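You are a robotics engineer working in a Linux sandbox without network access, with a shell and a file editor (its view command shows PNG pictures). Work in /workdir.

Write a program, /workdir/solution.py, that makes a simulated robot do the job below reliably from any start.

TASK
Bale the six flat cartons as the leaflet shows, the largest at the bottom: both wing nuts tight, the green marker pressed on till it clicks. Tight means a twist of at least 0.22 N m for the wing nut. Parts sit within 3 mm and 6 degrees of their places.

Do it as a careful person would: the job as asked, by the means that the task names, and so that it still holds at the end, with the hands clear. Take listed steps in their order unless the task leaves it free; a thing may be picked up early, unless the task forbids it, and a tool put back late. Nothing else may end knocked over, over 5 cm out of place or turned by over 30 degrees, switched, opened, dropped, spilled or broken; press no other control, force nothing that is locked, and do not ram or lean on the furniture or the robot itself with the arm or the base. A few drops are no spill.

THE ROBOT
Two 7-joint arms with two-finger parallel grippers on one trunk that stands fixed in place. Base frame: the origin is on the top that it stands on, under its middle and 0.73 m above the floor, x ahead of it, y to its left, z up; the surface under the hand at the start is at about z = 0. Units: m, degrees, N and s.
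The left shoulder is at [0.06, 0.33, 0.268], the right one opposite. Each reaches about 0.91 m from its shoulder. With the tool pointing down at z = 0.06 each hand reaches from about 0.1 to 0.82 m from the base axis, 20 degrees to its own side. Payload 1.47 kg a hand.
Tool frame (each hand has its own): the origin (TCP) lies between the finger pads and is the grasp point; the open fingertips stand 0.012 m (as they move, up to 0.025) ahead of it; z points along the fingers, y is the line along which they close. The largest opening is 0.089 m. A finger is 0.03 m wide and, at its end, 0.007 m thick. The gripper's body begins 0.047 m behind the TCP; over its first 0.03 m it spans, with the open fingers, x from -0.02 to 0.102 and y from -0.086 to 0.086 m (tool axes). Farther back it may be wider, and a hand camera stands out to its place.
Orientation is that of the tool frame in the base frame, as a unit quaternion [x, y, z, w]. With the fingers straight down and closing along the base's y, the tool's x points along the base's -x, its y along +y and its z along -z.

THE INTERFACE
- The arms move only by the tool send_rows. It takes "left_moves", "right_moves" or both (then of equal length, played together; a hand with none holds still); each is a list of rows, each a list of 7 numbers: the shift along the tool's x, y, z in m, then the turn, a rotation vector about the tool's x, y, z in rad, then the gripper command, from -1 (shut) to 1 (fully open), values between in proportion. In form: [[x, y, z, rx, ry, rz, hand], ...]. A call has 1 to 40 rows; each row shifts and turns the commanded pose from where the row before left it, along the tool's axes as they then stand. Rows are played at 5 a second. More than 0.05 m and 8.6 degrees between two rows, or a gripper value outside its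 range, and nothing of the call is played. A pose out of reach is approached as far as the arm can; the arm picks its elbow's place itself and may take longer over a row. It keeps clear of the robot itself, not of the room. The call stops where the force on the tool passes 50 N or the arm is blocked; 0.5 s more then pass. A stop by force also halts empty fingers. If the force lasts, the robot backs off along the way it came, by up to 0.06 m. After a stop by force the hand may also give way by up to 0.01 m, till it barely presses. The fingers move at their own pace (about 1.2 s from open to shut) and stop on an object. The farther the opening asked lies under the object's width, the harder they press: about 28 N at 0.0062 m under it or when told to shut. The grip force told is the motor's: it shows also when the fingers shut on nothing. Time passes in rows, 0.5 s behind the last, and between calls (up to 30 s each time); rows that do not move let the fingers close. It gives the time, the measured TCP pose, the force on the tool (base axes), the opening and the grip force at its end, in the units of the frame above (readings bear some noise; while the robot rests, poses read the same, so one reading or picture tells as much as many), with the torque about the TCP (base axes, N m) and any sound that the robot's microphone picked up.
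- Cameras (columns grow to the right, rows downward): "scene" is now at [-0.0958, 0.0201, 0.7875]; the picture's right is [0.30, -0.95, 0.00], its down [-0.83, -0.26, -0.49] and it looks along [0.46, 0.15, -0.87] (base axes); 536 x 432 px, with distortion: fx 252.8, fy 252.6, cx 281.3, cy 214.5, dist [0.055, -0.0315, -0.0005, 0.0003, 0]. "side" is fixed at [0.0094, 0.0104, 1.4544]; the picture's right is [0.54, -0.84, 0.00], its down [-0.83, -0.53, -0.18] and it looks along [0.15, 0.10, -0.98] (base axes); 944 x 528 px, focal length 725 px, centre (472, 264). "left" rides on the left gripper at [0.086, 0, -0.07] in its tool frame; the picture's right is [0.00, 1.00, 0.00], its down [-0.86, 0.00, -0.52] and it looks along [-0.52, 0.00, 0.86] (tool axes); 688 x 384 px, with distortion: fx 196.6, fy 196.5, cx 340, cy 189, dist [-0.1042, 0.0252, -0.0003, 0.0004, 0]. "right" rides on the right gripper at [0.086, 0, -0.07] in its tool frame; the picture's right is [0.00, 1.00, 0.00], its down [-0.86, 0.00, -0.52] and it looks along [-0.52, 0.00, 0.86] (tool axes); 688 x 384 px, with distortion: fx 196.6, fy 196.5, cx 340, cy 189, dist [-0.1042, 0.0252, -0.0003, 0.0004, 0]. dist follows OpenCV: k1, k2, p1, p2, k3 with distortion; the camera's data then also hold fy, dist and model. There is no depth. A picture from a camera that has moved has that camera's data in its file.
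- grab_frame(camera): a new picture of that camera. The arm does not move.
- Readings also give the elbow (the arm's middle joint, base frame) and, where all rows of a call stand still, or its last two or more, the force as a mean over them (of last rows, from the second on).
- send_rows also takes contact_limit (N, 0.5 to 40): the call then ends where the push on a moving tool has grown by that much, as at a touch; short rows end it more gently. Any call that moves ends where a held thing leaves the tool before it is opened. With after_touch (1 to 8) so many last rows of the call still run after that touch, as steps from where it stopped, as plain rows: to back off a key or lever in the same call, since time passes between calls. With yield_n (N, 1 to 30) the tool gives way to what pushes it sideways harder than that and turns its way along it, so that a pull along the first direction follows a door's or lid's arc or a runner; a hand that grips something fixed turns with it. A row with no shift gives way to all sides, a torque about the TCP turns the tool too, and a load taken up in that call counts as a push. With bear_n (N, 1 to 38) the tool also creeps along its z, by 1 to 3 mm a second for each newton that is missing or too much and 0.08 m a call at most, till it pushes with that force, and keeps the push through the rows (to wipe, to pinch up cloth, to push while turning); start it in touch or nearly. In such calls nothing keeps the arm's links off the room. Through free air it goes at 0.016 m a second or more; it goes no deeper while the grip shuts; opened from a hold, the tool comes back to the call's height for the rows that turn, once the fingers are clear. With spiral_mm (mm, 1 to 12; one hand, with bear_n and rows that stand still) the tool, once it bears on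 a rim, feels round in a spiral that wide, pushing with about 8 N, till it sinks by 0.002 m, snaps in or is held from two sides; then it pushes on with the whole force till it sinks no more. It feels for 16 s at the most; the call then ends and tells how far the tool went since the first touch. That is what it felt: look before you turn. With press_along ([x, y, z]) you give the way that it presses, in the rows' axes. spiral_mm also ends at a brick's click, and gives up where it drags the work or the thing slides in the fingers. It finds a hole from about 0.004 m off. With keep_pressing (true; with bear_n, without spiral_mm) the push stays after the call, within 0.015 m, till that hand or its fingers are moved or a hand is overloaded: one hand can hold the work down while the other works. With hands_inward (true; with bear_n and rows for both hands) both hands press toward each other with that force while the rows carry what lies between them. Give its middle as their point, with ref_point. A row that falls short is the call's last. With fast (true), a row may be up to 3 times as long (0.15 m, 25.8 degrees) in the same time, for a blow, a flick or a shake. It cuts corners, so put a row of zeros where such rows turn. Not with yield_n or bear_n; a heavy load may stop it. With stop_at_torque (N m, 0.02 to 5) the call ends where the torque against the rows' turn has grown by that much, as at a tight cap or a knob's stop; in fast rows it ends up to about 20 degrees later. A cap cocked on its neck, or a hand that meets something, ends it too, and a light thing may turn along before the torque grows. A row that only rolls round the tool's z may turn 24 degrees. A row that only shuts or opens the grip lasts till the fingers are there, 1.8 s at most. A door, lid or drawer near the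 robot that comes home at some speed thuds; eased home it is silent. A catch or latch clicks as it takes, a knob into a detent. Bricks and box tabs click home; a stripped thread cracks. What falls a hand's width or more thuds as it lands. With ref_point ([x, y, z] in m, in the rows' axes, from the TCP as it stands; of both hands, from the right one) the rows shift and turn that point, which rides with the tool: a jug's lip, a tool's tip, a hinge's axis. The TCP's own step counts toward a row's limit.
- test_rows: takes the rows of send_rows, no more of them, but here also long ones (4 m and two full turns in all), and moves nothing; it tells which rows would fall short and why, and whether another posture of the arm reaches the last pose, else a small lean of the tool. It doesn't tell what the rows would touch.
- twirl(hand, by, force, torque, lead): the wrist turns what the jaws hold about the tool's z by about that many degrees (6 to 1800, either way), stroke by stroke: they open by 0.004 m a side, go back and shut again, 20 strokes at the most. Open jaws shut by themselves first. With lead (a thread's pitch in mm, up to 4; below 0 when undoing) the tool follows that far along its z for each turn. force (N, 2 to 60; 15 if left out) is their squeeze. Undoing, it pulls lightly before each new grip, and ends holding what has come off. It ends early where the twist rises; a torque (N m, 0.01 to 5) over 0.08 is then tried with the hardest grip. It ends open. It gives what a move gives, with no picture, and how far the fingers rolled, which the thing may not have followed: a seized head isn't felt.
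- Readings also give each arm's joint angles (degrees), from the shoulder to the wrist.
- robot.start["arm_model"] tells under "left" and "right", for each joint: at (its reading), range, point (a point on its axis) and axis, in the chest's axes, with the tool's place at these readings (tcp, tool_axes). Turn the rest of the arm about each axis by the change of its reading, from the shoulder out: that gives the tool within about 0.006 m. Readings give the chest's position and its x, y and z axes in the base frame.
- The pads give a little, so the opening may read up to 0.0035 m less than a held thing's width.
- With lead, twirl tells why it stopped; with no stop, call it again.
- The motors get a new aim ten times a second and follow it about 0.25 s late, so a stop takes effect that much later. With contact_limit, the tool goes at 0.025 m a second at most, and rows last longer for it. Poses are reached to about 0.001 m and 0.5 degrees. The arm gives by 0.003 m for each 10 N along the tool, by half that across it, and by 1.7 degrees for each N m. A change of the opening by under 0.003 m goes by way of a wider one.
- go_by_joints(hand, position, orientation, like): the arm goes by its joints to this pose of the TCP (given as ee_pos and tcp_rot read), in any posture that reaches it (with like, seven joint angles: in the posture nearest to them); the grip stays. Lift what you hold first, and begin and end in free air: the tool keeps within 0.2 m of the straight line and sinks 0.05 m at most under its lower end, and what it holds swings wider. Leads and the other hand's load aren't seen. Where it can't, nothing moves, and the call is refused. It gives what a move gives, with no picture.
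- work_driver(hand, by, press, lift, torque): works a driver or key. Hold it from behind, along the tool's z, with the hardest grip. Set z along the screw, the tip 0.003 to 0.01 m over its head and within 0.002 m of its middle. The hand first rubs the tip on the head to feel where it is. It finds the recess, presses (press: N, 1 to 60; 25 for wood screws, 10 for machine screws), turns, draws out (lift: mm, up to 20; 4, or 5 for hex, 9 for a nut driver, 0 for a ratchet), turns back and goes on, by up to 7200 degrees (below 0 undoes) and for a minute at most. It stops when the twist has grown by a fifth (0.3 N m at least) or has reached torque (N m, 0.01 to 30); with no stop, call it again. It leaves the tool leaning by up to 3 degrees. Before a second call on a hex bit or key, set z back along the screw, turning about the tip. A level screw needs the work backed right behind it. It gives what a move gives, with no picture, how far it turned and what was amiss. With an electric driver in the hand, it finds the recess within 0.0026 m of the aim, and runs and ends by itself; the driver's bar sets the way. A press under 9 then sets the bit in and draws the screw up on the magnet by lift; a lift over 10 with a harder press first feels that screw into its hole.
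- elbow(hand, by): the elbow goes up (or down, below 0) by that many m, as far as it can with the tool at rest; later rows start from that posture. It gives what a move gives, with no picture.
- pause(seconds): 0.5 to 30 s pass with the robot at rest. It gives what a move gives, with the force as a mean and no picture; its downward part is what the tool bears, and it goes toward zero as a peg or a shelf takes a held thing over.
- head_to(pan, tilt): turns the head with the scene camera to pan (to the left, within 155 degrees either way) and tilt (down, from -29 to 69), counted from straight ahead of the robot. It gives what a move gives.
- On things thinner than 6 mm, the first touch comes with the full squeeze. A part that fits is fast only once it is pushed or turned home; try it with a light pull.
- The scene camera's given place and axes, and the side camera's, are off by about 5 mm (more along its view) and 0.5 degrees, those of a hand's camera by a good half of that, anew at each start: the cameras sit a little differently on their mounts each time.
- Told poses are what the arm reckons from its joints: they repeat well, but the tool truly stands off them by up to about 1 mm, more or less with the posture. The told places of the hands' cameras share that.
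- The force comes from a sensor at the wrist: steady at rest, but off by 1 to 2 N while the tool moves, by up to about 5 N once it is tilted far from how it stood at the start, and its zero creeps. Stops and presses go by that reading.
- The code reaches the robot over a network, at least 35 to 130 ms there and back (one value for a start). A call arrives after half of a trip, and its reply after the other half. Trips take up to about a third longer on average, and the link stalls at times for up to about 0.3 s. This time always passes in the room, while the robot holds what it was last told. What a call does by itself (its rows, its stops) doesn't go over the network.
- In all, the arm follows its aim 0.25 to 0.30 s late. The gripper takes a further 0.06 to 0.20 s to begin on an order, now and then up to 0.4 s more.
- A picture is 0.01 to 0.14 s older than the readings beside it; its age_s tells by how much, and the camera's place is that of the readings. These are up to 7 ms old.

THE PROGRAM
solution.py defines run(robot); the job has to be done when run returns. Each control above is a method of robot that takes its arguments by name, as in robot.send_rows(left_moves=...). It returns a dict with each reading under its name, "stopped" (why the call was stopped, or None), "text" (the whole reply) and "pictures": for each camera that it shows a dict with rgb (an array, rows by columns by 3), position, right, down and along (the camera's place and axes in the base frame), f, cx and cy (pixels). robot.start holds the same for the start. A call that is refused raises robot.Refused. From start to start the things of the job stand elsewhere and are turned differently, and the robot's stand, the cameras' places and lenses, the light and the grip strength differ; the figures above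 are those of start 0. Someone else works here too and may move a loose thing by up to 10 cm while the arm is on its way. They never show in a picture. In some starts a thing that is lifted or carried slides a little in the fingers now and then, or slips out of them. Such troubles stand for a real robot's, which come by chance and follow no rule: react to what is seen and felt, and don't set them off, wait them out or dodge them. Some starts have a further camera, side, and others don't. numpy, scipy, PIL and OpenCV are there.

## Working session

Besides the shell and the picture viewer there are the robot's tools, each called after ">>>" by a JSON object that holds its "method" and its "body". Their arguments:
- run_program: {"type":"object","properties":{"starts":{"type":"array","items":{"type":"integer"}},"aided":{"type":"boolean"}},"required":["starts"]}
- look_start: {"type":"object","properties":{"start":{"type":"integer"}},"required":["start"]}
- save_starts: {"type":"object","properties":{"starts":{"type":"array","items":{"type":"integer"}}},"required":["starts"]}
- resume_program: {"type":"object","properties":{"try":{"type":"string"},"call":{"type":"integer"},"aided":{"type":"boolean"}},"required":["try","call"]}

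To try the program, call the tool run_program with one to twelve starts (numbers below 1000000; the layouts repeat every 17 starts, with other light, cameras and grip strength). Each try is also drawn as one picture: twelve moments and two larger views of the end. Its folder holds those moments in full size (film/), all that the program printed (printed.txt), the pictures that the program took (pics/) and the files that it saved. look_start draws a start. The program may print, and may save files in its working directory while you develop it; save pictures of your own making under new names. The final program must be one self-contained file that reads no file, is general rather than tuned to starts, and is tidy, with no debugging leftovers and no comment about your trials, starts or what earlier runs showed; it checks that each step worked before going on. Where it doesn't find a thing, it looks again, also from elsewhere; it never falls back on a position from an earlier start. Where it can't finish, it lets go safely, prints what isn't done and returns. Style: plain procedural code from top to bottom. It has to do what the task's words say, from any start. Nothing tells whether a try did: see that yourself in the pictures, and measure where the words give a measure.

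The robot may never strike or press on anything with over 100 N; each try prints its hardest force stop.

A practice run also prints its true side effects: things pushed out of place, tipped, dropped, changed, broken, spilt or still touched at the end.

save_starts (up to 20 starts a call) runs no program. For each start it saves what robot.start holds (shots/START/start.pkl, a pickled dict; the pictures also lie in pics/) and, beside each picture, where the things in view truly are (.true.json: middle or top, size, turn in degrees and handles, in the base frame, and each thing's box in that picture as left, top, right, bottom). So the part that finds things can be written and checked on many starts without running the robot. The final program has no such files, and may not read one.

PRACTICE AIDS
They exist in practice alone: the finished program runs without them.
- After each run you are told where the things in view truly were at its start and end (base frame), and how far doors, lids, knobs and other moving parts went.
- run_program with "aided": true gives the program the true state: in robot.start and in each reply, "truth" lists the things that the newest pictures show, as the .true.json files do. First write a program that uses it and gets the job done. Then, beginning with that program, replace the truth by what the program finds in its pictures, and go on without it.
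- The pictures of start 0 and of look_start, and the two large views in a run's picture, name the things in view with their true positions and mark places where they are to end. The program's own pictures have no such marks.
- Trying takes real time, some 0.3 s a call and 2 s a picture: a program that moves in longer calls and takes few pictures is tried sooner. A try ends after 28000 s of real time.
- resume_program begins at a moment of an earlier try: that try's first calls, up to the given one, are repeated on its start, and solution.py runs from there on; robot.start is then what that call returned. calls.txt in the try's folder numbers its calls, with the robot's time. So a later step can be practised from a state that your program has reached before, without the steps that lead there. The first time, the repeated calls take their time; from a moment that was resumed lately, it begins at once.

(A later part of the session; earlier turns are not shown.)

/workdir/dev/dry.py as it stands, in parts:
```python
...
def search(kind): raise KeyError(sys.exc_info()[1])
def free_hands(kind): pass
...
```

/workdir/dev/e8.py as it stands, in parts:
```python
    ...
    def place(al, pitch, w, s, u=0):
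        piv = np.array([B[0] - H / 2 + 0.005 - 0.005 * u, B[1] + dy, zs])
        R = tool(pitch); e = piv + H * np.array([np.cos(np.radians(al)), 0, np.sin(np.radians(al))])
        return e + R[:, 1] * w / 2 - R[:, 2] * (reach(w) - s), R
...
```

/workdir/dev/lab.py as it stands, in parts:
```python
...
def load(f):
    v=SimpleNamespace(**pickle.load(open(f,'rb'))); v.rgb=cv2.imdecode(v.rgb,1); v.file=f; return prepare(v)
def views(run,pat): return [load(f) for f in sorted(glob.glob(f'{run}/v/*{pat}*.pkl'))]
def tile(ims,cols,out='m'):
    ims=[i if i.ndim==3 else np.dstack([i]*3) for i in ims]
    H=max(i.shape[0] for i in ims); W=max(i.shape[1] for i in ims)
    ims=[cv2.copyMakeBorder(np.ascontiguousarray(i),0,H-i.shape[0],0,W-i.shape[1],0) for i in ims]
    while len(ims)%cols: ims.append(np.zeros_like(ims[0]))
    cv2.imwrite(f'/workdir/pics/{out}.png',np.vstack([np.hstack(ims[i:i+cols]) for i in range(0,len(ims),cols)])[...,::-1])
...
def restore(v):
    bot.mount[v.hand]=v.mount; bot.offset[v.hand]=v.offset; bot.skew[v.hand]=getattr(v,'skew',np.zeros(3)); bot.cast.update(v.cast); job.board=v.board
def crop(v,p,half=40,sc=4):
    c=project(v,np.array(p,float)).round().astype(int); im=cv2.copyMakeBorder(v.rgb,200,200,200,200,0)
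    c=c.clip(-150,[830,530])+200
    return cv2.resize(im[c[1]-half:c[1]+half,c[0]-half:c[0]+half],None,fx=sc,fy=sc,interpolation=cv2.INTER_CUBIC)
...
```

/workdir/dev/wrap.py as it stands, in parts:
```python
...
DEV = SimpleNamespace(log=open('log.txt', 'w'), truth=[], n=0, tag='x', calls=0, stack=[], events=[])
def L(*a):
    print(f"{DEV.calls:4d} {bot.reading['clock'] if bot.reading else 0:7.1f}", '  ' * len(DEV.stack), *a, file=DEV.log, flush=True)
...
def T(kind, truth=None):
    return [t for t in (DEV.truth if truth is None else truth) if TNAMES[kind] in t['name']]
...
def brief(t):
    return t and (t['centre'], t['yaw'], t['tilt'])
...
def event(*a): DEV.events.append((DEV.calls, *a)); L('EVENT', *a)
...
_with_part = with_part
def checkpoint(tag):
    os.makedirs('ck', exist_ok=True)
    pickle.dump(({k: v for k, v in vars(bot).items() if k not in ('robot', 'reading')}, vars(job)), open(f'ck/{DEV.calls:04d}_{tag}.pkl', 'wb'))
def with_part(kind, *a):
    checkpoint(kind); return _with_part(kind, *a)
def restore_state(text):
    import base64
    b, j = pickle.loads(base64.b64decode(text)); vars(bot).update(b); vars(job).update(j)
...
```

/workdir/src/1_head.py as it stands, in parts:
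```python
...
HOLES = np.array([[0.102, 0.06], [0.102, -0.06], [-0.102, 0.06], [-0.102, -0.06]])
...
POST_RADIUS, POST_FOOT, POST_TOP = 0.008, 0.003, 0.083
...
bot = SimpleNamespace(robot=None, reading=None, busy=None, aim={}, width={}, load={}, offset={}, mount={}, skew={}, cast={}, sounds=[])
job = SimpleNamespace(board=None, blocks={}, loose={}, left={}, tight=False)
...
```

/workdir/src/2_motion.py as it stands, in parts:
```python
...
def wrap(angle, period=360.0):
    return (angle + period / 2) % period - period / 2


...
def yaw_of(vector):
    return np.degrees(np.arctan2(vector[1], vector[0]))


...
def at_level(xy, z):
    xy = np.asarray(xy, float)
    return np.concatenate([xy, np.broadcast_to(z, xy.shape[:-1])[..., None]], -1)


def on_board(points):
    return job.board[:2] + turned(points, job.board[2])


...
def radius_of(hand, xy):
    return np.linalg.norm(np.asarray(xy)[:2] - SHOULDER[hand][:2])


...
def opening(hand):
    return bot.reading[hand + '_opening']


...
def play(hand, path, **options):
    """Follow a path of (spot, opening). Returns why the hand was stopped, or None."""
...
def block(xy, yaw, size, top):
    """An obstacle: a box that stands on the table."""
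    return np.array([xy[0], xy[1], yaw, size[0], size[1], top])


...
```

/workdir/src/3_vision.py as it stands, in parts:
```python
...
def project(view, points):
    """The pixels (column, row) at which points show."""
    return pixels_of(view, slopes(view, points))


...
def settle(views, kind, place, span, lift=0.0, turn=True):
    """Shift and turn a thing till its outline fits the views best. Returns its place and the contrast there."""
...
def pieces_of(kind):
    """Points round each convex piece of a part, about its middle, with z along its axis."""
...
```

```bash
cd /workdir && cat dev/wrap.py dev/dry.py dev/quick.py dev/build.sh dev/t14.py dev/lab.py dev/x5.py dev/lg.sh
```

```text
# ================= DEV WRAPPER (not part of the final program) =================
import pickle, functools, traceback, time, os
np.set_printoptions(precision=4, suppress=True, linewidth=220)
DEV = SimpleNamespace(log=open('log.txt', 'w'), truth=[], n=0, tag='x', calls=0, stack=[], events=[])
def L(*a):
    print(f"{DEV.calls:4d} {bot.reading['clock'] if bot.reading else 0:7.1f}", '  ' * len(DEV.stack), *a, file=DEV.log, flush=True)
TNAMES = {'post': 'guide post', 'bar': 'press bar', 'nut': 'wing nut', 'marker': 'bale marker', 'large': 'large flat', 'medium': 'medium flat', 'small': 'small flat', 'leaflet': 'leaflet'}
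def T(kind, truth=None):
    return [t for t in (DEV.truth if truth is None else truth) if TNAMES[kind] in t['name']]
def nearest(kind, p):
    ts = T(kind)
    return min(ts, key=lambda t: np.linalg.norm(np.array(t['centre'][:len(p)]) - p)) if ts else None
def brief(t):
    return t and (t['centre'], t['yaw'], t['tilt'])
def measured_of(r, h):
    old = bot.reading; bot.reading = r; m = measured(h)[3:].round().astype(int).tolist(); bot.reading = old; return m
class Spy:
    def __init__(self, robot): self.r = robot; self.Refused = robot.Refused; self.start = robot.start
    def __getattr__(self, name):
        def call(**kw):
            r = getattr(self.r, name)(**kw); DEV.calls += 1
            t = r.get('truth')
            if t is not None: DEV.truth = t['things'] if isinstance(t, dict) else t
            if name == 'test_rows' and 'every row is in reach' not in r['text']: L('TEST', r['text'][:160].replace('\n', ' '))
            if name in ('send_rows', 'go_by_joints', 'elbow'):
                h = kw.get('hand') or ('left' if 'left_moves' in kw else 'right')
                opt = {k: v for k, v in kw.items() if not k.endswith('moves') and name == 'send_rows'}
                heard = [l for l in r['text'].split('\n') if l.startswith('heard')]
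                L('.', h[0], len(kw.get(h + '_moves', [])), opt or (name if name != 'send_rows' else ''), r[h + '_ee_pos'], 'a', measured_of(r, h), 'w', r[h + '_opening'], 'F', r[h + '_contact_force'], 'Mz', r[h + '_moment'][2], 'J', np.round(r[h + '_joint angles']).astype(int).tolist(), (r['stopped'] or '')[:75].replace('stopped in ', '').replace('the force on the tool changed', 'TOUCH'), heard or '')
                short = [l for l in r['text'].split('\n') if 'short' in l]
                if short: L('SHORT', short); DEV.events.append((DEV.calls, short[0][:200]))
                if heard or (r['stopped'] and not any(k in r['stopped'] for k in ('changed by', 'torque grew', 'it sank'))):
                    DEV.events.append((DEV.calls, '/'.join(DEV.stack[1:3]), (r['stopped'] or '').split(':')[1][:30] if r['stopped'] else '', *heard))
            return r
        return call
def traced(name, show=True):
    f = globals()[name]
    @functools.wraps(f)
    def g(*a, **k):
        args = ' '.join(str(x) for x in a if isinstance(x, (str, float, int, tuple)) or (isinstance(x, np.ndarray) and x.size < 7))
        L('>', name, args); DEV.stack.append(name + ':' + ''.join(x for x in a if isinstance(x, str)))
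        try:
            r = f(*a, **k)
        except Exception as e:
            DEV.stack.pop(); L('!', name, repr(e)); raise
        DEV.stack.pop()
        if show and r is not None: L('<', name, r)
        return r
    globals()[name] = g
_look = look
def look(hand):
    v = _look(hand); DEV.n += 1
    tag = DEV.stack[-1].replace(':', '_') if DEV.stack else 'x'
    d = {k: x for k, x in vars(v).items() if k not in ('light', 'tint', 'free', 'shades')}; d.update(truth=DEV.truth, mount=bot.mount[hand].copy(), offset=bot.offset[hand].copy(), skew=bot.skew[hand].copy(), cast=dict(bot.cast), board=job.board, opening=opening(hand), stack=list(DEV.stack), call=DEV.calls)
    d['rgb'] = cv2.imencode('.png', v.rgb)[1]
    os.makedirs('v', exist_ok=True); pickle.dump(d, open(f'v/{DEV.n:03d}_{tag}.pkl', 'wb')); v.truth = DEV.truth
    L('look', DEV.n, tag)
    return v
def tplace(t): return np.array([*t['centre'][:2], t['yaw']])
def event(*a): DEV.events.append((DEV.calls, *a)); L('EVENT', *a)
def versus(kind, p, truth=None):
    ts = T(kind, truth)
    if not ts: return None
    d = min((p - tplace(t) for t in ts), key=lambda d: np.hypot(*d[:2]))
    return np.r_[d[:2] * 1000, wrap(d[2], 180) * (kind not in ('post', 'marker'))].round(1)
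_locate, _held, _off, _stock, _approach = locate, held, off_centre, take_stock, approach
def locate(kind, view, place):
    r = _locate(kind, view, place); e = None if r is None else versus(kind, r)
    L('truth', brief(nearest(kind, place[:2])), 'score %.2f' % settle([view], kind, place, 0.012)[1], 'err', e)
    if r is None: event('not at place', kind, place[:2].round(3).tolist(), brief(nearest(kind, place[:2])))
    elif e is not None and np.hypot(*e[:2]) > (8 if kind in CARTONS else 4): event('locate err', kind, e.tolist())
    return r
def held(kind, view, drop):
    t = nearest(kind, view.place[:3])
    if t: L('truth held', brief(t), np.r_[turned(np.array(t['centre'][:2]) - view.place[:2], -view.place[3]), t['foot_top_z'][0] - view.place[2] + drop] * 1000, round(wrap(t['yaw'] - view.place[3], 180), 1))
    return _held(kind, view, drop)
def off_centre(kind, level, view):
    ts = [t for t in T(kind) if np.linalg.norm(tplace(t)[:2] - job.board[:2]) < 0.12]
    if ts: t = max(ts, key=lambda t: t['centre'][2]); L('truth', brief(t), (tplace(t)[:2] - job.board[:2].round(2) - [0.005 * np.sign(job.board[0] - job.board[0].round(2)), 0]) * 1000)
    return _off(kind, level, view)
def take_stock(table, rack):
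    _stock(table, rack); truth = [t for v in table + rack for t in v.truth]
    L('board', job.board, 'offsets', {h: bot.offset[h] + bot.skew[h] for h in HANDS}, 'leaflets', [b[:3] for b in job.blocks.get('leaflet', [])[::6]], brief((T('leaflet', truth) or [None])[0]))
    for kind in job.left:
        es = [versus(kind, p, truth) for p in job.loose[kind]]; L('stock', kind, job.loose[kind], es)
        if len(es) < job.left[kind] or any(e is not None and np.hypot(*e[:2]) > (30 if kind in CARTONS else 8) for e in es): event('stock', kind, [None if e is None else e.tolist() for e in es])
def approach(options):
    o = _approach(options); L('chose', o.hand, o.spots[-1], o.width, 'room %.4f' % clearance(o.spots, hand_points(o.hand, o.width), o.skip), 'strain %.2f' % max(strain(o.hand, p) for p in o.spots))
    return o
for _n in ('calibrate', 'set_post', 'lay_carton', 'square_carton', 'push_edge', 'set_bar', 'start_nut', 'tighten', 'set_marker', 'take', 'fit', 'locate', 'held', 'off_centre', 'search', 'put_back', 'bale'):
    if _n in globals(): traced(_n)
_with_part = with_part
def checkpoint(tag):
    os.makedirs('ck', exist_ok=True)
    pickle.dump(({k: v for k, v in vars(bot).items() if k not in ('robot', 'reading')}, vars(job)), open(f'ck/{DEV.calls:04d}_{tag}.pkl', 'wb'))
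def with_part(kind, *a):
    checkpoint(kind); return _with_part(kind, *a)
def restore_state(text):
    import base64
    b, j = pickle.loads(base64.b64decode(text)); vars(bot).update(b); vars(job).update(j)
_run = run
def run(robot):
    try:
        _run(Spy(robot))
    except Exception as e:
        print(traceback.format_exc(), file=DEV.log, flush=True); print('EXC', repr(e)[:200], DEV.calls)
    print('calls', DEV.calls, 'cpu %.0f' % time.process_time(), 'events', DEV.events)
# offline planning check: perfect kinematics, no physics
import glob,json,sys,pickle,traceback
src=''.join(open(f).read() for f in sorted(glob.glob('/workdir/src/*.py'))); exec(src)
np.set_printoptions(precision=3,suppress=True,linewidth=200)
def layout(s):
    ts={}
    for f in glob.glob(f'/workdir/shots/{s}/pics/*.true.json'):
        d=json.load(open(f)); d=d['things'] if isinstance(d,dict) else d
        for t in d: ts[(t['name'],tuple(t.get('centre',[])))]=t
    return list(ts.values())
TNAMES = {'post': 'guide post', 'bar': 'press bar', 'nut': 'wing nut', 'marker': 'bale marker', 'large': 'large flat', 'medium': 'medium flat', 'small': 'small flat', 'leaflet': 'leaflet'}
def T(kind): return [t for t in TR if TNAMES[kind] in t['name']]
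def tplace(t): return np.array([*t['centre'][:2], t['yaw']])
LOG=[]; W={'left':0,'right':0}
def play(hand,path,**o):
    if not path: return
    st=max(strain(hand,p) for p,w in path)
    if st>1.02: LOG.append(f'STRAIN {st:.2f} {hand} {[f.name for f in traceback.extract_stack()[-5:-1]]}')
    bot.aim[hand]=path[-1][0].copy(); bot.width[hand]=path[-1][1]; N[0]+=len(path)
def measured(hand): return bot.aim[hand].copy()
def opening(hand): return max(bot.width[hand],0.0)
def holds(h,k): return True
def look(hand): return SimpleNamespace(hand=hand,place=measured(hand))
def feel(hand,goal,force):
    move(hand,goal); return traceback.extract_stack()[-2].name=='calibrate'
def raise_elbow(hand,goal): bot.aim[hand]=goal
def fit_mount(*a): return BOARD()
def balance(v): pass
def in_reach(*a): return True
def BOARD(): return np.r_[np.mean([t['centre'][:2] for t in T('post')],0)+[.07,.285],0]
def locate(kind,view,place): return place
def held(*a): return 0
CNT=[0]
def off_centre(*a):
    CNT[0]+=1
    return np.ones(3)*[0,.004,-.004][CNT[0]%3]
def half_turn(nut,**o): move(nut.hand,nut.start,0.062); return True
def press(hand,f,**o): bot.sounds.append('x')
def find(views,kind,around=None):
    B=BOARD()
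    if kind=='board': return [B]
    if kind=='leaflet':
        t=(T('leaflet') or [dict(centre=[0.6,0.33],yaw=-90)])[0]
        return [np.r_[np.array(t['centre'][:2])-0.0765*heading(t['yaw']+90),t['yaw']+90],B+[.225,-.78,0]]
    if kind in CARTONS: return [B+[0,y,0] for y in dict(small=(.206,.274),medium=(.24,.342),large=(.304,.372))[kind]]
    return [tplace(t)*[1,1,kind not in('post','marker')] for t in T(kind)]
_ap=approach
def approach(options):
    r=_ap(options); room=clearance(r.spots,hand_points(r.hand,r.width),r.skip); fr=traceback.extract_stack()
    st=max(strain(r[0],p) for p in r[1])
    if room<0.005 or r[1][0][5] or st>.93: LOG.append(f'{fr[-3].name}/{fr[-2].name} {r[0]} {r[1][-1]} room {room:.4f} strain {st:.2f}')
    return r
def search(kind): raise KeyError(sys.exc_info()[1])
def free_hands(kind): pass
def grip(hand,w): bot.width[hand]=w
class R:
    Refused=KeyError
if __name__=='__main__':
  for s in map(int,sys.argv[1:]) if len(sys.argv)>1 else range(17):
    TR=layout(s); job.blocks.clear(); bot.load.clear(); job.loose.clear(); bot.busy=None; job.board=None; LOG.clear(); N=[0]; CNT[0]=0
    bot.reading={h+k:v for h in HANDS for k,v in (('_elbow',[0,0,1]),('_joint angles',[0]*7))}
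    for h in HANDS: bot.aim[h]=spot(PARK[h],HIGH,0); bot.width[h]=OPEN
    R.start=bot.reading
    try: run(R); res='ok'
    except Exception as e: res=repr(e)+str([f.name for f in traceback.extract_tb(e.__traceback__)][2:])
    print(s,res,N); 
    for l in dict.fromkeys(LOG): print('    ',l)

# ---- dev: set the job up from the truth, without calibration
def truth_ready():
    for hand in HANDS:
        raise_elbow(hand, spot(PARK[hand], HIGH, bearing(hand, PARK[hand]) + 180))
    t = bot.robot.start['truth']; ts = list(t['things'] if isinstance(t, dict) else t)
    vs = views_from('right', -90, [np.array([0.35, -0.1])]) + views_from('left', 90, [np.array([0.35, 0.33])])
    balance(vs)
    ts = list({(t['name'], tuple(np.round(np.array(t['centre']) / 0.004))): t for t in ts + [t for v in vs for t in v.truth]}.values())
    fix_board([*(np.mean([t['centre'][:2] for t in T('post', ts)], 0) + [0.07, 0.285]), 0])
    job.blocks['holder'] = [block(job.board[:2] - [0.07, 0.285], 0, (0.09, 0.09), 0.022)]
    t = (T('leaflet', ts) or [dict(centre=[0.6, job.board[1]], yaw=-90)])[0]; out = heading(t['yaw'] + 90)
    job.blocks['leaflet'] = [block(np.array(t['centre'][:2]) + out * (k * 0.17 / 6 / 2), t['yaw'] + 90, (0.193 - k * 0.17 / 6, 0.42), 0.265 * (k + 1) / 6) for k in range(6)]
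    for kind in job.left:
        remember(kind, [tplace(t) * [1, 1, kind not in ('post', 'marker')] for t in T(kind, ts)][:WANTED[kind][0]])
    for kind, ys in dict(small=(.206, .274), medium=(.24, .342), large=(.301, .366)).items():
        remember(kind, [job.board + [0, y, 0] for y in ys])
        job.blocks['rack'] += [block(p, 0, (0.11, 0.036), RACK_TOP) for p in job.loose[kind]]
#!/bin/bash
# build.sh [final|dev|stub] [extra.py]
cd /workdir; cat src/*.py > solution.py
[ "$1" = final ] && exit
python - "$@" <<'PY'
import sys
w=open('dev/wrap.py').read()
if sys.argv[1]=='stub': w=w.replace('#STUBS',open('dev/stubs.py').read())
if len(sys.argv)>2: w+=open(sys.argv[2]).read()
open('solution.py','a').write(w)
PY
python -c "import ast;ast.parse(open('solution.py').read())"
exec(open('/workdir/dev/lab.py').read())
if 'pose_of' not in globals(): exec(open('/workdir/dev/stray.py').read())
ims=[]
for r in sys.argv[1:]:
    vs=views('/workdir/runs/'+r,'stray')
    for i in range(0,len(vs)-2,3):
        g=vs[i:i+3]; k=g[0].file.split('stray_')[1][:-4]
        for v in g: restore(v)
        t=min(T(k,g[0].truth),key=lambda t:np.linalg.norm(np.array(t['centre'][:2])-g[0].place[:2]))
        t0=time.time(); c,A,s=pose_of(g,k,np.array(t['centre'])+[.008,-.006,0])
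        print(r,k,'err',((c-t['centre'])*1000).round(1),'tilt %.0f/%d'%(np.degrees(np.arccos(A[2,2])),t['tilt']),'axis %.0f xyaw %.0f/%d roll %.0f'%(yaw_of(A[:,2]),yaw_of(A[:,0]),t['yaw'],np.degrees(np.arcsin(A[2,0]))),'s %.2f'%s,'%.1fs'%(time.time()-t0))
        for v in g:
            im=crop(v,t['centre'],40,3); o=project(v,np.array(t['centre'])).round()-40
            for p in project(v,np.vstack(shape(k))@A.T+c): cv2.circle(im,tuple(((p-o+.5)*3).astype(int)),1,(255,0,255),-1)
            ims.append(im)
tile(ims[:30],6)
import pickle,glob,sys,os,time,json
exec(''.join(open(f).read() for f in sorted(glob.glob('/workdir/src/*.py'))))
np.set_printoptions(precision=3,suppress=True,linewidth=200)
for h in HANDS: bot.mount[h]=np.zeros(6); bot.offset[h]=np.zeros(3); bot.skew[h]=np.zeros(3)
TNAMES = {'post': 'guide post', 'bar': 'press bar', 'nut': 'wing nut', 'marker': 'bale marker', 'large': 'large flat', 'medium': 'medium flat', 'small': 'small flat', 'leaflet': 'leaflet'}
def T(kind,truth): return [t for t in truth if TNAMES[kind] in t['name']]
def load(f):
    v=SimpleNamespace(**pickle.load(open(f,'rb'))); v.rgb=cv2.imdecode(v.rgb,1); v.file=f; return prepare(v)
def views(run,pat): return [load(f) for f in sorted(glob.glob(f'{run}/v/*{pat}*.pkl'))]
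def tile(ims,cols,out='m'):
    ims=[i if i.ndim==3 else np.dstack([i]*3) for i in ims]
    H=max(i.shape[0] for i in ims); W=max(i.shape[1] for i in ims)
    ims=[cv2.copyMakeBorder(np.ascontiguousarray(i),0,H-i.shape[0],0,W-i.shape[1],0) for i in ims]
    while len(ims)%cols: ims.append(np.zeros_like(ims[0]))
    cv2.imwrite(f'/workdir/pics/{out}.png',np.vstack([np.hstack(ims[i:i+cols]) for i in range(0,len(ims),cols)])[...,::-1])
def poly(im,v,pts,col=(255,0,255),sc=1,closed=True):
    pts=np.asarray(pts,float); q=np.vstack([np.linspace(a,b,12) for a,b in zip(pts,np.roll(pts,-1,0))][:None if closed else -1])
    cv2.polylines(im,[np.round(((project(v,q)+.5)*sc-.5)*16).astype(np.int32)],False,col,1,cv2.LINE_AA,4)
def drawblock(im,v,b,col=(255,0,255),sc=1):
    c=b[:2]+turned(np.array([[1,1],[1,-1],[-1,-1],[-1,1]])*b[3:5]/2,b[2])
    poly(im,v,at_level(c,0),col,sc); poly(im,v,at_level(c,b[5]),col,sc)
    for p in c: poly(im,v,[[*p,0],[*p,b[5]]],col,sc)
RUNS=sorted(glob.glob('/workdir/runs/026_*'))+sorted(glob.glob('/workdir/runs/025_*'))
def alltruth(vs): return list({(t['name'],tuple(np.round(np.array(t['centre'])/0.004))):t for v in vs for t in v.truth}.values())
def boardof(tr): return np.r_[np.mean([t['centre'][:2] for t in T('post',tr)],0)+[.07,.285],0]

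def tplace(t,k):
    p=np.array([*t['centre'][:2],t['yaw']])
    if k=='leaflet': p[2]+=90; p[:2]-=0.0765*heading(p[2])
    if k=='large' and abs(t['tilt']-92)<1.5: p[1]-=0.003
    return p
def setup(r,cal=True):
    for h in HANDS: bot.mount[h]=np.zeros(6); bot.offset[h]=np.zeros(3)
    vs=views(r,'survey')[:5]; rk=views(r,'rack')[:3]; tr=alltruth(vs+rk); B=boardof(tr); balance(vs); job.blocks.clear()
    job.blocks['robot']=[block(xy, 0, (0.11, 0.11), 0.3) for xy in (*SHOULDER.values(), (0, 0))]; job.blocks['wall']=[block((B[0]+.52,0),0,(0.2,3),1)]
    fix_board(B+[0.003,-0.002,0.3]); bs={}
    if cal:
        for h in HANDS:
            cv=views(r,'calibrate_'+h); bot.offset[h]=cv[0].offset*[0,0,1]; bs[h]=(fit_mount(h,cv+[v for v in vs+rk if v.hand==h])-B,0)
        for h in HANDS: bot.offset[h][:2]=bs[h][0][:2]
    fix_board(B)
    return vs,rk,tr,B,bs

def restore(v):
    bot.mount[v.hand]=v.mount; bot.offset[v.hand]=v.offset; bot.skew[v.hand]=getattr(v,'skew',np.zeros(3)); bot.cast.update(v.cast); job.board=v.board
def crop(v,p,half=40,sc=4):
    c=project(v,np.array(p,float)).round().astype(int); im=cv2.copyMakeBorder(v.rgb,200,200,200,200,0)
    c=c.clip(-150,[830,530])+200
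    return cv2.resize(im[c[1]-half:c[1]+half,c[0]-half:c[0]+half],None,fx=sc,fy=sc,interpolation=cv2.INTER_CUBIC)
def plot(curves,top,w=720,h=200):
    im=np.full((h,w,3),255,np.uint8); rng=np.random.default_rng(0); cv2.line(im,(w//2,0),(w//2,h),(0,0,0))
    for c in curves: cv2.polylines(im,[np.c_[np.linspace(0,w,len(c)),h-1-np.asarray(c)/top*h].astype(np.int32)],False,rng.integers(0,220,3).tolist())
    return im
def around(tag, p, level=0.0):
    DEV.stack.append(tag); vs = []
    for wrist in (70, 180, 290):
        o = approach([Option(h, [spot(p[:2] + 0.01 * heading(bearing(h, p) + wrist), z, bearing(h, p) + wrist)], OPEN) for h in (bot.busy,) for z in (0.125, 0.15)])
        vs.append(look(o.hand))
    DEV.stack.pop(); return vs
def bale():
    get_ready()
    rng = np.random.default_rng(int(abs(job.loose['marker'][0][0]) * 1e5))
    for n, kind in enumerate(('nut', 'nut', 'marker', 'post', 'post')):
        try:
            hand, h = take(kind, [spot(job.board, 0.15, y) for y in EVERY_WAY])
            rise(hand, h + 0.06, step=0.02)
            xy = job.board[:2] + [(-0.05, -0.05), (0.05, 0.05), (0.05, -0.05), (-0.06, 0.06), (0.0, -0.17)][n]
            lean = (rng.uniform(-45, 45), rng.uniform(0, 45)) if kind != 'marker' else (0, 60)
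            o = approach([Option(hand, [spot(xy, 0.17 if kind != 'marker' else 0.11, y, lean)], opening(hand)) for y in EVERY_WAY])
            bot.load.clear(); grip(hand, 0.06); note(bot.robot.pause(seconds=1.5))
        except Trouble as e:
            bot.load.clear(); event(kind, str(e)); hand = bot.busy; xy = measured(hand)[:2]
        rise(hand, 0.22); travel(hand, spot(within_reach(hand, xy), 0.33, bearing(hand, xy) + 180), OPEN); DEV.stack.append('high_' + kind); v = look(hand); DEV.stack.pop()
        known = [p for p in job.loose[kind]] + DEV.seen
        ts = [t for t in T(kind) if all(np.linalg.norm(np.array(t['centre'][:2]) - p[:2]) > 0.006 for p in known)]
        event(kind, [(brief(t), t['foot_top_z']) for t in ts])
        if ts:
            DEV.seen.append(np.array(ts[0]['centre']))
            try: around('stray_' + kind, np.array(ts[0]['centre']))
            except Trouble as e: event(str(e))
DEV.seen = []
#!/bin/bash
# lg.sh run from to  : compact log lines
awk -v a=$2 -v b=$3 '$1>=a && $1<=b' /workdir/runs/$1/log.txt | sed -E 's/ +/ /g; s/ J \[[^]]*\]//; s/\{.contact_limit.: ([0-9]+)\}/c\1/; s/\{.bear_n.: ([0-9]+), .press_along.: \[[^]]*\]/{bear \1/; s/.stop_at_torque.: /T/; s/the torque grew by/TQ/' | cut -c1-${4:-190}
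```

```bash
cd /workdir && python - <<'E'
import re
s=open('dev/dry.py').read()
s=s.replace("def free_hands(kind): pass","def free_hands(): raise ValueError(repr(sys.exc_info()[1])+str([f.name for f in traceback.extract_tb(sys.exc_info()[2])]))\ndef settle(views,kind,place,*a,**k): return place,1.0")
s=s.replace("def search(kind): raise KeyError(sys.exc_info()[1])","def search(kind): raise ValueError(sys.exc_info()[1])")
open('dev/dry.py','w').write(s)
w=open('dev/wrap.py').read()
w=w.replace("'search', 'put_back', 'bale'","'search', 'rescue', 'track_down', 'close_views', 'stand_up', 'set_down', 'free_hands', 'bale'")
w=w.replace("def with_part(kind, *a):\n    checkpoint(kind); return _with_part(kind, *a)","def with_part(kind, *a, **k):\n    checkpoint(kind); return _with_part(kind, *a, **k)")
w=w.replace("for _n in ('calibrate',","""_pose_of = pose_of
def pose_of(views, kind, near):
    t0 = time.process_time(); m, A, s = _pose_of(views, kind, near)
    ts = T(kind, [t for v in views for t in v.truth]); t = min(ts, key=lambda t: np.linalg.norm(t['centre'] - m)) if ts else None
    L('pose_of', kind, 'near', np.round(near, 3), '->', m, 'tilt %.0f axis %.0f xyaw %.0f share %.2f' % (np.degrees(np.arccos(np.clip(A[2, 2], -1, 1))), yaw_of(A[:, 2]), yaw_of(A[:, 0]), s), 'truth', brief(t), t and ((m - t['centre']) * 1000).round(1), '%.1fs' % (time.process_time() - t0))
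    return m, A, s
for _n in ('calibrate',""",1)
open('dev/wrap.py','w').write(w)
E
time python dev/dry.py 2>&1 | tail -80
```

```text
     square_carton/push_edge left [ 0.412  0.05   0.046 90.     0.     0.   ] room 0.0020 strain 0.62
     square_carton/push_edge left [  0.36    0.166   0.046 180.      0.      0.   ] room 0.0020 strain 0.72
     square_carton/push_edge right [0.27  0.166 0.046 0.    0.    0.   ] room 0.0020 strain 0.71
     square_carton/push_edge right [  0.22    0.05    0.046 270.      0.      0.   ] room 0.0020 strain 0.67
     square_carton/push_edge right [   0.36    -0.065    0.046 -180.       0.       0.   ] room 0.0020 strain 0.68
     square_carton/push_edge right [ 0.27  -0.065  0.046  0.     0.     0.   ] room 0.0020 strain 0.79
     set_bar/take right [   0.368   -0.361    0.028 -176.       0.       0.   ] room 0.0042 strain 0.80
     start_nut/take left [ 0.405 -0.157  0.028 60.     0.     0.   ] room 0.0038 strain 0.53
     start_nut/take left [ 0.344 -0.17   0.028 92.     0.     0.   ] room 0.0038 strain 0.55
The bale is done.
12 ok [2598]
     set_post/take right [  0.269  -0.061   0.063 225.      0.    -20.   ] room 0.0065 strain 0.46
     set_post/fit right [  0.213   0.26    0.105 150.      0.    -20.   ] room 0.0130 strain 0.86
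     square_carton/push_edge left [ 0.412  0.2    0.046 90.     0.     0.   ] room 0.0020 strain 0.69
     square_carton/push_edge left [  0.36    0.317   0.046 180.      0.      0.   ] room 0.0020 strain 0.73
     square_carton/push_edge right [0.27  0.317 0.046 0.    0.    0.   ] room 0.0020 strain 0.92
     square_carton/push_edge right [  0.22    0.2     0.046 270.      0.      0.   ] room 0.0020 strain 0.94
     square_carton/push_edge right [   0.36     0.085    0.046 -180.       0.       0.   ] room 0.0020 strain 0.56
     square_carton/push_edge right [0.27  0.085 0.046 0.    0.    0.   ] room 0.0020 strain 0.71
     square_carton/push_edge right [  0.22    0.2     0.053 270.      0.      0.   ] room 0.0089 strain 0.94
     start_nut/take right [  0.404  -0.077   0.028 172.      0.      0.   ] room 0.0038 strain 0.70
     start_nut/take right [  0.302  -0.18    0.028 207.      0.      0.   ] room 0.0038 strain 0.81
     start_nut/fit right [  0.315   0.32    0.153 358.58    0.      0.   ] room 0.0134 strain 0.96
The bale is done.
13 ok [2624]
     set_post/take right [  0.269  -0.061   0.063 225.      0.    -20.   ] room 0.0065 strain 0.46
     set_post/fit right [  0.213   0.26    0.105 150.      0.    -20.   ] room 0.0130 strain 0.86
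     square_carton/push_edge left [ 0.412  0.2    0.046 90.     0.     0.   ] room 0.0020 strain 0.69
     square_carton/push_edge left [  0.36    0.317   0.046 180.      0.      0.   ] room 0.0020 strain 0.73
     square_carton/push_edge right [0.27  0.317 0.046 0.    0.    0.   ] room 0.0020 strain 0.92
     square_carton/push_edge right [  0.22    0.2     0.046 270.      0.      0.   ] room 0.0020 strain 0.94
     square_carton/push_edge right [   0.36     0.085    0.046 -180.       0.       0.   ] room 0.0020 strain 0.56
     square_carton/push_edge right [0.27  0.085 0.046 0.    0.    0.   ] room 0.0020 strain 0.71
     square_carton/push_edge right [  0.22    0.2     0.053 270.      0.      0.   ] room 0.0089 strain 0.94
     set_bar/take right [0.344 0.015 0.028 5.    0.    0.   ] room 0.0040 strain 0.81
     start_nut/take right [  0.445  -0.057   0.028 181.      0.      0.   ] room 0.0038 strain 0.64
     start_nut/take right [  0.349  -0.158   0.028 151.      0.      0.   ] room 0.0038 strain 0.79
     start_nut/fit right [  0.315   0.32    0.153 358.58    0.      0.   ] room 0.0135 strain 0.96
The bale is done.
14 ok [2636]
     square_carton/push_edge left [ 0.412  0.1    0.046 90.     0.     0.   ] room 0.0020 strain 0.65
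     square_carton/push_edge left [  0.36    0.216   0.046 180.      0.      0.   ] room 0.0020 strain 0.73
     square_carton/push_edge right [0.27  0.216 0.046 0.    0.    0.   ] room 0.0020 strain 0.78
     square_carton/push_edge right [  0.22    0.1     0.046 270.      0.      0.   ] room 0.0020 strain 0.67
     square_carton/push_edge right [   0.36    -0.015    0.046 -180.       0.       0.   ] room 0.0020 strain 0.65
     square_carton/push_edge right [ 0.27  -0.015  0.046  0.     0.     0.   ] room 0.0020 strain 0.76
     set_bar/take right [ 0.31  -0.082  0.028  2.     0.     0.   ] room 0.0027 strain 0.83
     start_nut/take right [  0.373  -0.272   0.028 171.      0.      0.   ] room 0.0038 strain 0.80
     start_nut/take right [  0.442  -0.169   0.028 185.      0.      0.   ] room 0.0038 strain 0.71
The bale is done.
15 ok [2588]
     set_post/take right [  0.269   0.039   0.063 225.      0.    -20.   ] room 0.0065 strain 0.51
     set_post/fit right [  0.213   0.36    0.105 150.      0.    -20.   ] room 0.0130 strain 0.95
     set_post/take right [  0.269  -0.009   0.063 180.      0.    -20.   ] room 0.0128 strain 0.45
     set_post/fit right [  0.213   0.24    0.105 120.      0.    -20.   ] room 0.0130 strain 0.84
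     square_carton/push_edge left [ 0.412  0.3    0.046 90.     0.     0.   ] room 0.0020 strain 0.71
     square_carton/push_edge left [  0.36    0.416   0.046 180.      0.      0.   ] room 0.0020 strain 0.73
     square_carton/push_edge left [0.27  0.416 0.046 0.    0.    0.   ] room 0.0020 strain 0.97
     square_carton/push_edge left [  0.227   0.3     0.047 270.    -20.      0.   ] room 0.0018 strain 0.92
     square_carton/push_edge left [   0.36     0.185    0.046 -180.       0.       0.   ] room 0.0020 strain 0.72
     square_carton/push_edge right [0.27  0.185 0.046 0.    0.    0.   ] room 0.0020 strain 0.71
     square_carton/push_edge left [0.27  0.416 0.053 0.    0.    0.   ] room 0.0089 strain 0.96
     square_carton/push_edge left [0.27  0.402 0.06  0.    0.    0.   ] room 0.0131 strain 0.98
     square_carton/push_edge left [0.27  0.402 0.067 0.    0.    0.   ] room 0.0178 strain 0.97
     square_carton/push_edge left [  0.27    0.387   0.074 180.      0.      0.   ] room 0.0210 strain 0.98
     square_carton/push_edge left [  0.27    0.387   0.081 180.      0.      0.   ] room 0.0260 strain 0.97
     set_bar/take left [  0.329   0.096   0.028 174.      0.      0.   ] room 0.0042 strain 0.77
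     start_nut/take left [ 0.337 -0.036  0.028 84.     0.     0.   ] room 0.0038 strain 0.65
     start_nut/take left [ 0.482  0.063  0.028 73.     0.     0.   ] room 0.0030 strain 0.60
The bale is done.
16 ok [2585]
     square_carton/push_edge left [ 0.412  0.1    0.046 90.     0.     0.   ] room 0.0020 strain 0.65
     square_carton/push_edge left [  0.36    0.216   0.046 180.      0.      0.   ] room 0.0020 strain 0.73
     square_carton/push_edge right [0.27  0.216 0.046 0.    0.    0.   ] room 0.0020 strain 0.78
     square_carton/push_edge right [  0.22    0.1     0.046 270.      0.      0.   ] room 0.0020 strain 0.67
     square_carton/push_edge right [   0.36    -0.015    0.046 -180.       0.       0.   ] room 0.0020 strain 0.65
     square_carton/push_edge right [ 0.27  -0.015  0.046  0.     0.     0.   ] room 0.0020 strain 0.76
     set_bar/take right [  0.276  -0.083   0.028 165.      0.      0.   ] room 0.0020 strain 0.79
     start_nut/take right [  0.367  -0.298   0.028 189.      0.      0.   ] room 0.0038 strain 0.80
     start_nut/take right [  0.315  -0.253   0.028 -78.      0.      0.   ] room 0.0038 strain 0.82
real	2m22.065s
user	2m12.683s
sys	0m0.312s
```

```bash
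cd /workdir && nproc && (for s in 0 1 2 3 4 5 6 7 8 9 10 11; do python dev/dry.py $s > /tmp/dry_$s.txt 2>&1 & done; wait; cat /tmp/dry_{0,1,2,3,4,5,6,7,8,9,10,11}.txt | grep -E "^[0-9]|Stopped|STRAIN|stay" )
```

```text
2
0 ok [2603]
1 ok [2677]
2 ok [2637]
3 ok [2601]
4 ok [2616]
5 ok [2690]
6 ok [2562]
7 ok [2705]
8 ok [2683]
9 ok [2613]
10 ok [2684]
11 ok [2566]
```

```bash
cd /workdir && cat > dev/t14.py <<'E'
exec(open('/workdir/dev/lab.py').read())
ims=[]
for r in sys.argv[1:]:
    vs=views('/workdir/runs/'+r,'stray')
    for i in range(0,len(vs)-2,3):
        g=vs[i:i+3]; k=g[0].file.split('stray_')[1][:-4]
        for v in g: restore(v)
        t=min(T(k,g[0].truth),key=lambda t:np.linalg.norm(np.array(t['centre'][:2])-g[0].place[:2]))
        t0=time.time(); c,A,s=pose_of(g,k,np.array(t['centre'])+[.008,-.006,0])
        c2,A2,s2=pose_of(g,k,np.array(t['centre'])+[.05,.04,0])
        print(r,k,'err',((c-t['centre'])*1000).round(1),'tilt %.0f/%d'%(np.degrees(np.arccos(A[2,2])),t['tilt']),'axis %.0f xyaw %.0f/%d roll %.0f'%(yaw_of(A[:,2]),yaw_of(A[:,0]),t['yaw'],np.degrees(np.arcsin(A[2,0]))),'s %.2f'%s,'off %.2f'%s2,((c2-t['centre'])*1000).round(),'%.1fs'%(time.time()-t0))
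        for v in g:
            im=crop(v,t['centre'],40,3); o=project(v,np.array(t['centre'])).round()-40
            for p in project(v,np.vstack(pieces_of(k))@A.T+c): cv2.circle(im,tuple(((p-o+.5)*3).astype(int)),1,(255,0,255),-1)
            ims.append(im)
tile(ims[:36],6)
E
python dev/t14.py 032_start30 032_start31 032_start32
```

```text
032_start30 nut err [ 0.3 -0.2  0.7] tilt 91/90 axis -43 xyaw 48/-132 roll -24 s 0.43 off 0.14 [34.  3. 44.] 1.5s
032_start30 marker err [ 0.2 -0.2 -0.8] tilt 23/26 axis 98 xyaw 40/-65 roll -13 s 0.54 off -0.03 [10. 13. 30.] 0.9s
032_start30 post err [-0.3 -0.1 -0.8] tilt 90/90 axis 106 xyaw -164/15 roll 5 s 0.40 off 0.34 [ 1. -0.  2.] 1.2s
032_start30 post err [ 0.5 -0.3 -0.7] tilt 91/90 axis -43 xyaw 47/47 roll -11 s 0.56 off 0.49 [-1.  1.  1.] 1.2s
032_start31 nut err [-0.4  0.5  0.9] tilt 93/90 axis 51 xyaw 143/143 roll -21 s 0.53 off -0.00 [20. 32. 82.] 1.5s
032_start31 marker err [-0.3  0.2  1.5] tilt 180/180 axis 118 xyaw 133/8 roll 0 s 0.63 off -0.10 [28. 41. 86.] 0.9s
032_start31 post err [ 0.3 -0.4  1.5] tilt 91/90 axis 170 xyaw -100/80 roll 16 s 0.44 off 0.21 [ 3.  2. 14.] 1.2s
032_start32 nut err [ 0.7 -0.2  0.7] tilt 177/180 axis 39 xyaw -130/53 roll -3 s 0.32 off 0.12 [ 28. 103.  54.] 1.5s
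032_start32 nut err [-0.7 -1.1  0.9] tilt 84/90 axis -100 xyaw -8/-7 roll 20 s 0.50 off 0.14 [  9. 117.  43.] 1.5s
```

```bash
cd /workdir && python - <<'E'
w=open('dev/wrap.py').read()
w=w.replace("self.start = robot.start\n","self.start = robot.start if 'left_ee_pos' in robot.start else robot.pause(seconds=0.5)\n")
w=w.replace("    b, j = pickle.loads(base64.b64decode(text)); vars(bot).update(b); vars(job).update(j)\n","""    b, j = pickle.loads(base64.b64decode(text)); fresh = dict(job.blocks); vars(bot).update(b); vars(job).update(j)
    job.blocks = {**fresh, **job.blocks}; job.blocks.pop('bale', None)
""")
open('dev/wrap.py','w').write(w)
E
cat > dev/mk.sh <<'E'
#!/bin/bash
# mk.sh checkpoint.pkl|- extra.py ... : dev build with a STATE constant and experiments
cd /workdir; ck=$1; shift
{ if [ "$ck" != - ]; then echo "STATE = '$(base64 -w0 $ck)'"; fi; cat "$@"; } > /tmp/extra.py
bash dev/build.sh dev /tmp/extra.py
E
cat > dev/inject.py <<'E'

# ---- dev: let a part go on the way, to practise getting it back
DEV.drops = 0; DEV.rng = np.random.default_rng(int(time.time()))
_follow = follow
def follow(hand, spots, width):
    if spots is not None and hand in bot.load and DEV.drops > 0 and any(s.startswith('fit') for s in DEV.stack):
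        DEV.drops -= 1; k = int(DEV.rng.integers(0, max(len(spots) - 1, 1))); w = opening(hand) + 0.012
        event('release at', spots[k][:3].round(3).tolist())
        spots = spots + spots[-1:] * 8
        play(hand, [(p, w if k <= i < k + 2 else 0) for i, p in enumerate(spots[:k + 9])])
    return _follow(hand, spots, width)
E
cat > dev/x6.py <<'E'
def bale():
    restore_state(STATE)
    for hole in sorted(on_board(HOLES), key=lambda hole: radius_of('left', hole)):
        DEV.drops = 1
        with_part('post', set_post, hole, seat=at_level(hole, POST_FOOT))
        job.blocks['posts'].append(block(hole, 0, (0.014, 0.014), POST_TOP))
E
python - <<'E'
import pickle,numpy as np
np.set_printoptions(precision=3,suppress=True,linewidth=200)
for f in ('0070_post','0425_bar','0445_nut','0633_marker'):
    b,j=pickle.load(open(f'/workdir/runs/033_start29/ck/{f}.pkl','rb'))
    print(f,b.keys(),{k:len(v) for k,v in j['blocks'].items()},j['left'],j['blocks'].get('pile'),j['blocks'].get('bale'))
E
bash dev/mk.sh runs/033_start29/ck/0070_post.pkl dev/inject.py dev/x6.py; sed -n 68,73p runs/033_start29/calls.txt | cut -c1-200
```

```text
0070_post dict_keys(['busy', 'aim', 'width', 'load', 'origin', 'offset', 'mount', 'skew', 'cast', 'sounds']) {'holder': 4, 'rack': 6, 'posts': 0, 'bare': 0, 'robot': 5, 'board': 1, 'studs': 2, 'wall': 1, 'leaflet': 12, ('post', 0): 1, ('post', 1): 1, ('post', 2): 1, ('post', 3): 1, ('large', 0): 1, ('large', 1): 1, ('medium', 0): 1, ('medium', 1): 1, ('small', 0): 1, ('small', 1): 1, ('bar', 0): 1, ('nut', 0): 1, ('nut', 1): 1, ('marker', 0): 1} {'post': 4, 'large': 2, 'medium': 2, 'small': 2, 'bar': 1, 'nut': 2, 'marker': 1} None None
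0425_bar dict_keys(['busy', 'aim', 'width', 'load', 'origin', 'offset', 'mount', 'skew', 'cast', 'sounds']) {'holder': 4, 'rack': 6, 'posts': 4, 'bare': 0, 'robot': 5, 'board': 1, 'studs': 2, 'wall': 1, 'leaflet': 12, ('post', 0): 0, ('post', 1): 0, ('post', 2): 0, ('post', 3): 0, ('large', 0): 0, ('large', 1): 0, ('medium', 0): 0, ('medium', 1): 0, ('small', 0): 0, ('small', 1): 0, ('bar', 0): 1, ('nut', 0): 1, ('nut', 1): 1, ('marker', 0): 1, 'pile': 1} {'post': 0, 'large': 0, 'medium': 0, 'small': 0, 'bar': 1, 'nut': 2, 'marker': 1} [array([0.315, 0.2  , 0.085, 0.18 , 0.22 , 0.061])] None
0445_nut dict_keys(['busy', 'aim', 'width', 'load', 'origin', 'offset', 'mount', 'skew', 'cast', 'sounds']) {'holder': 4, 'rack': 6, 'posts': 4, 'bare': 0, 'robot': 5, 'board': 1, 'studs': 2, 'wall': 1, 'leaflet': 12, ('post', 0): 0, ('post', 1): 0, ('post', 2): 0, ('post', 3): 0, ('large', 0): 0, ('large', 1): 0, ('medium', 0): 0, ('medium', 1): 0, ('small', 0): 0, ('small', 1): 0, ('bar', 0): 0, ('nut', 0): 1, ('nut', 1): 1, ('marker', 0): 1, 'pile': 1, 'bale': 2} {'post': 0, 'large': 0, 'medium': 0, 'small': 0, 'bar': 0, 'nut': 2, 'marker': 1} [array([0.315, 0.2  , 0.085, 0.18 , 0.22 , 0.061])] [array([ 0.315,  0.2  , 90.085,  0.27 ,  0.032,  0.077]), array([0.315, 0.2  , 0.   , 0.008, 0.008, 0.089])]
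0633_marker dict_keys(['busy', 'aim', 'width', 'load', 'origin', 'offset', 'mount', 'skew', 'cast', 'sounds']) {'holder': 4, 'rack': 6, 'posts': 4, 'bare': 0, 'robot': 5, 'board': 1, 'studs': 2, 'wall': 1, 'leaflet': 12, ('post', 0): 0, ('post', 1): 0, ('post', 2): 0, ('post', 3): 0, ('large', 0): 0, ('large', 1): 0, ('medium', 0): 0, ('medium', 1): 0, ('small', 0): 0, ('small', 1): 0, ('bar', 0): 0, ('nut', 0): 0, ('nut', 1): 0, ('marker', 0): 1, 'pile': 1, 'bale': 4} {'post': 0, 'large': 0, 'medium': 0, 'small': 0, 'bar': 0, 'nut': 0, 'marker': 1} [array([0.315, 0.2  , 0.085, 0.18 , 0.22 , 0.061])] [array([ 0.315,  0.2  , 90.085,  0.27 ,  0.032,  0.077]), array([0.315, 0.2  , 0.   , 0.008, 0.008, 0.089]), array([0.316, 0.08 , 0.   , 0.046, 0.046, 0.104]), array([0.315, 0.32 , 0.   , 0.046, 0.046, 0.104])]
68 121.7 s pause
69 121.7 s grab_frame
70 123.2 s send_rows
71 151.6 s send_rows
72 151.6 s test_rows
73 154.6 s send_rows
```

>>> {"method": "resume_program", "body": {"try": "033_start29", "call": 70, "aided": true}}

```text
start 29: the program ran to its end; ended at 309 s after 112 calls; force stops 0; side effects: none; picture: runs/034_start29/film.png
truly, at the start (base frame, m): guide post middle [0.221, -0.061, 0.043], turned 90.0 degrees; guide post middle [0.269, -0.061, 0.043], turned 90.0 degrees; guide post middle [0.221, -0.109, 0.043], turned 90.0 degrees; guide post middle [0.269, -0.109, 0.043], turned 90.0 degrees; large flat carton middle [0.315, 0.572, 0.098], turned 0.0 degrees; large flat carton middle [0.315, 0.504, 0.098], turned 0.0 degrees; medium flat carton middle [0.315, 0.542, 0.086], turned 0.0 degrees; medium flat carton middle [0.315, 0.44, 0.086], turned 0.0 degrees; small flat carton middle [0.315, 0.474, 0.073], turned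 0.0 degrees; small flat carton middle [0.315, 0.406, 0.073], turned 0.0 degrees; press bar middle [0.108, 0.113, 0.014], turned -96.0 degrees; wing nut middle [0.404, -0.077, 0.012], turned 10.0 degrees; wing nut middle [0.302, -0.18, 0.012], turned 45.0 degrees; bale marker middle [0.602, -0.091, 0.009], turned 88.0 degrees; leaflet middle [0.601, 0.224, 0.133], turned -90.0 degrees
truly, at the end (base frame, m): guide post middle [0.213, 0.26, 0.043], turned -49.0 degrees; guide post middle [0.415, -0.176, 0.04], turned 129.0 degrees; guide post middle [0.221, -0.109, 0.043], turned 90.0 degrees; guide post middle [0.269, -0.109, 0.043], turned 90.0 degrees; large flat carton middle [0.315, 0.572, 0.098], turned 0.0 degrees; large flat carton middle [0.315, 0.504, 0.098], turned 0.0 degrees; medium flat carton middle [0.315, 0.542, 0.086], turned 0.0 degrees; medium flat carton middle [0.315, 0.44, 0.086], turned 0.0 degrees; small flat carton middle [0.315, 0.474, 0.073], turned 0.0 degrees; small flat carton middle [0.315, 0.406, 0.073], turned 0.0 degrees; press bar middle [0.108, 0.113, 0.014], turned -96.0 degrees; wing nut middle [0.404, -0.077, 0.012], turned 10.0 degrees; wing nut middle [0.302, -0.18, 0.012], turned 45.0 degrees; bale marker middle [0.602, -0.091, 0.009], turned 88.0 degrees; green return box left side middle [0.22, -0.582, 0.002], turned to -0.0 degrees (shut 90.0, open 0.0); green return box left back ear middle [0.22, -0.494, 0.002], turned to 0.0 degrees (shut 90.0, open 0.0)
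truly, parts that move: green return box left back ear turns from 90 (shut) to 0 (open) degrees: 0 at the start, 0 to 0 on the way, 0 at the end; green return box lid flap turns from 90 (shut) to 0 (open) degrees: -0 at the start, -0 to -0 on the way, -0 at the end; green return box lid turns from 90 (shut) to 0 (open) degrees: -0 at the start, -0 to -0 on the way, -0 at the end; green return box left lid wing turns from 90 (shut) to 0 (open) degrees: 0 at the start, 0 to 0 on the way, 0 at the end; green return box left side turns from 90 (shut) to 0 (open) degrees: -0 at the start, -0 to -0 on the way, -0 at the end; green return box right lid wing turns from 90 (shut) to 0 (open) degrees: 0 at the start, 0 to 0 on the way, 0 at the end
Trying again: it slipped out of the fingers.
Stopped: row 1 steps farther than a row can; nothing moved. Not done: fit 3 x guide post, fit 2 x large carton, fit 2 x medium carton, fit 2 x small carton, fit 1 x press bar, fit 2 x wing nut, fit 1 x marker, tighten the nuts.
calls 111 cpu 13 events [(10, 'release at', [0.217, 0.099, 0.104]), (99, 'release at', [0.232, 0.073, 0.101])]
```

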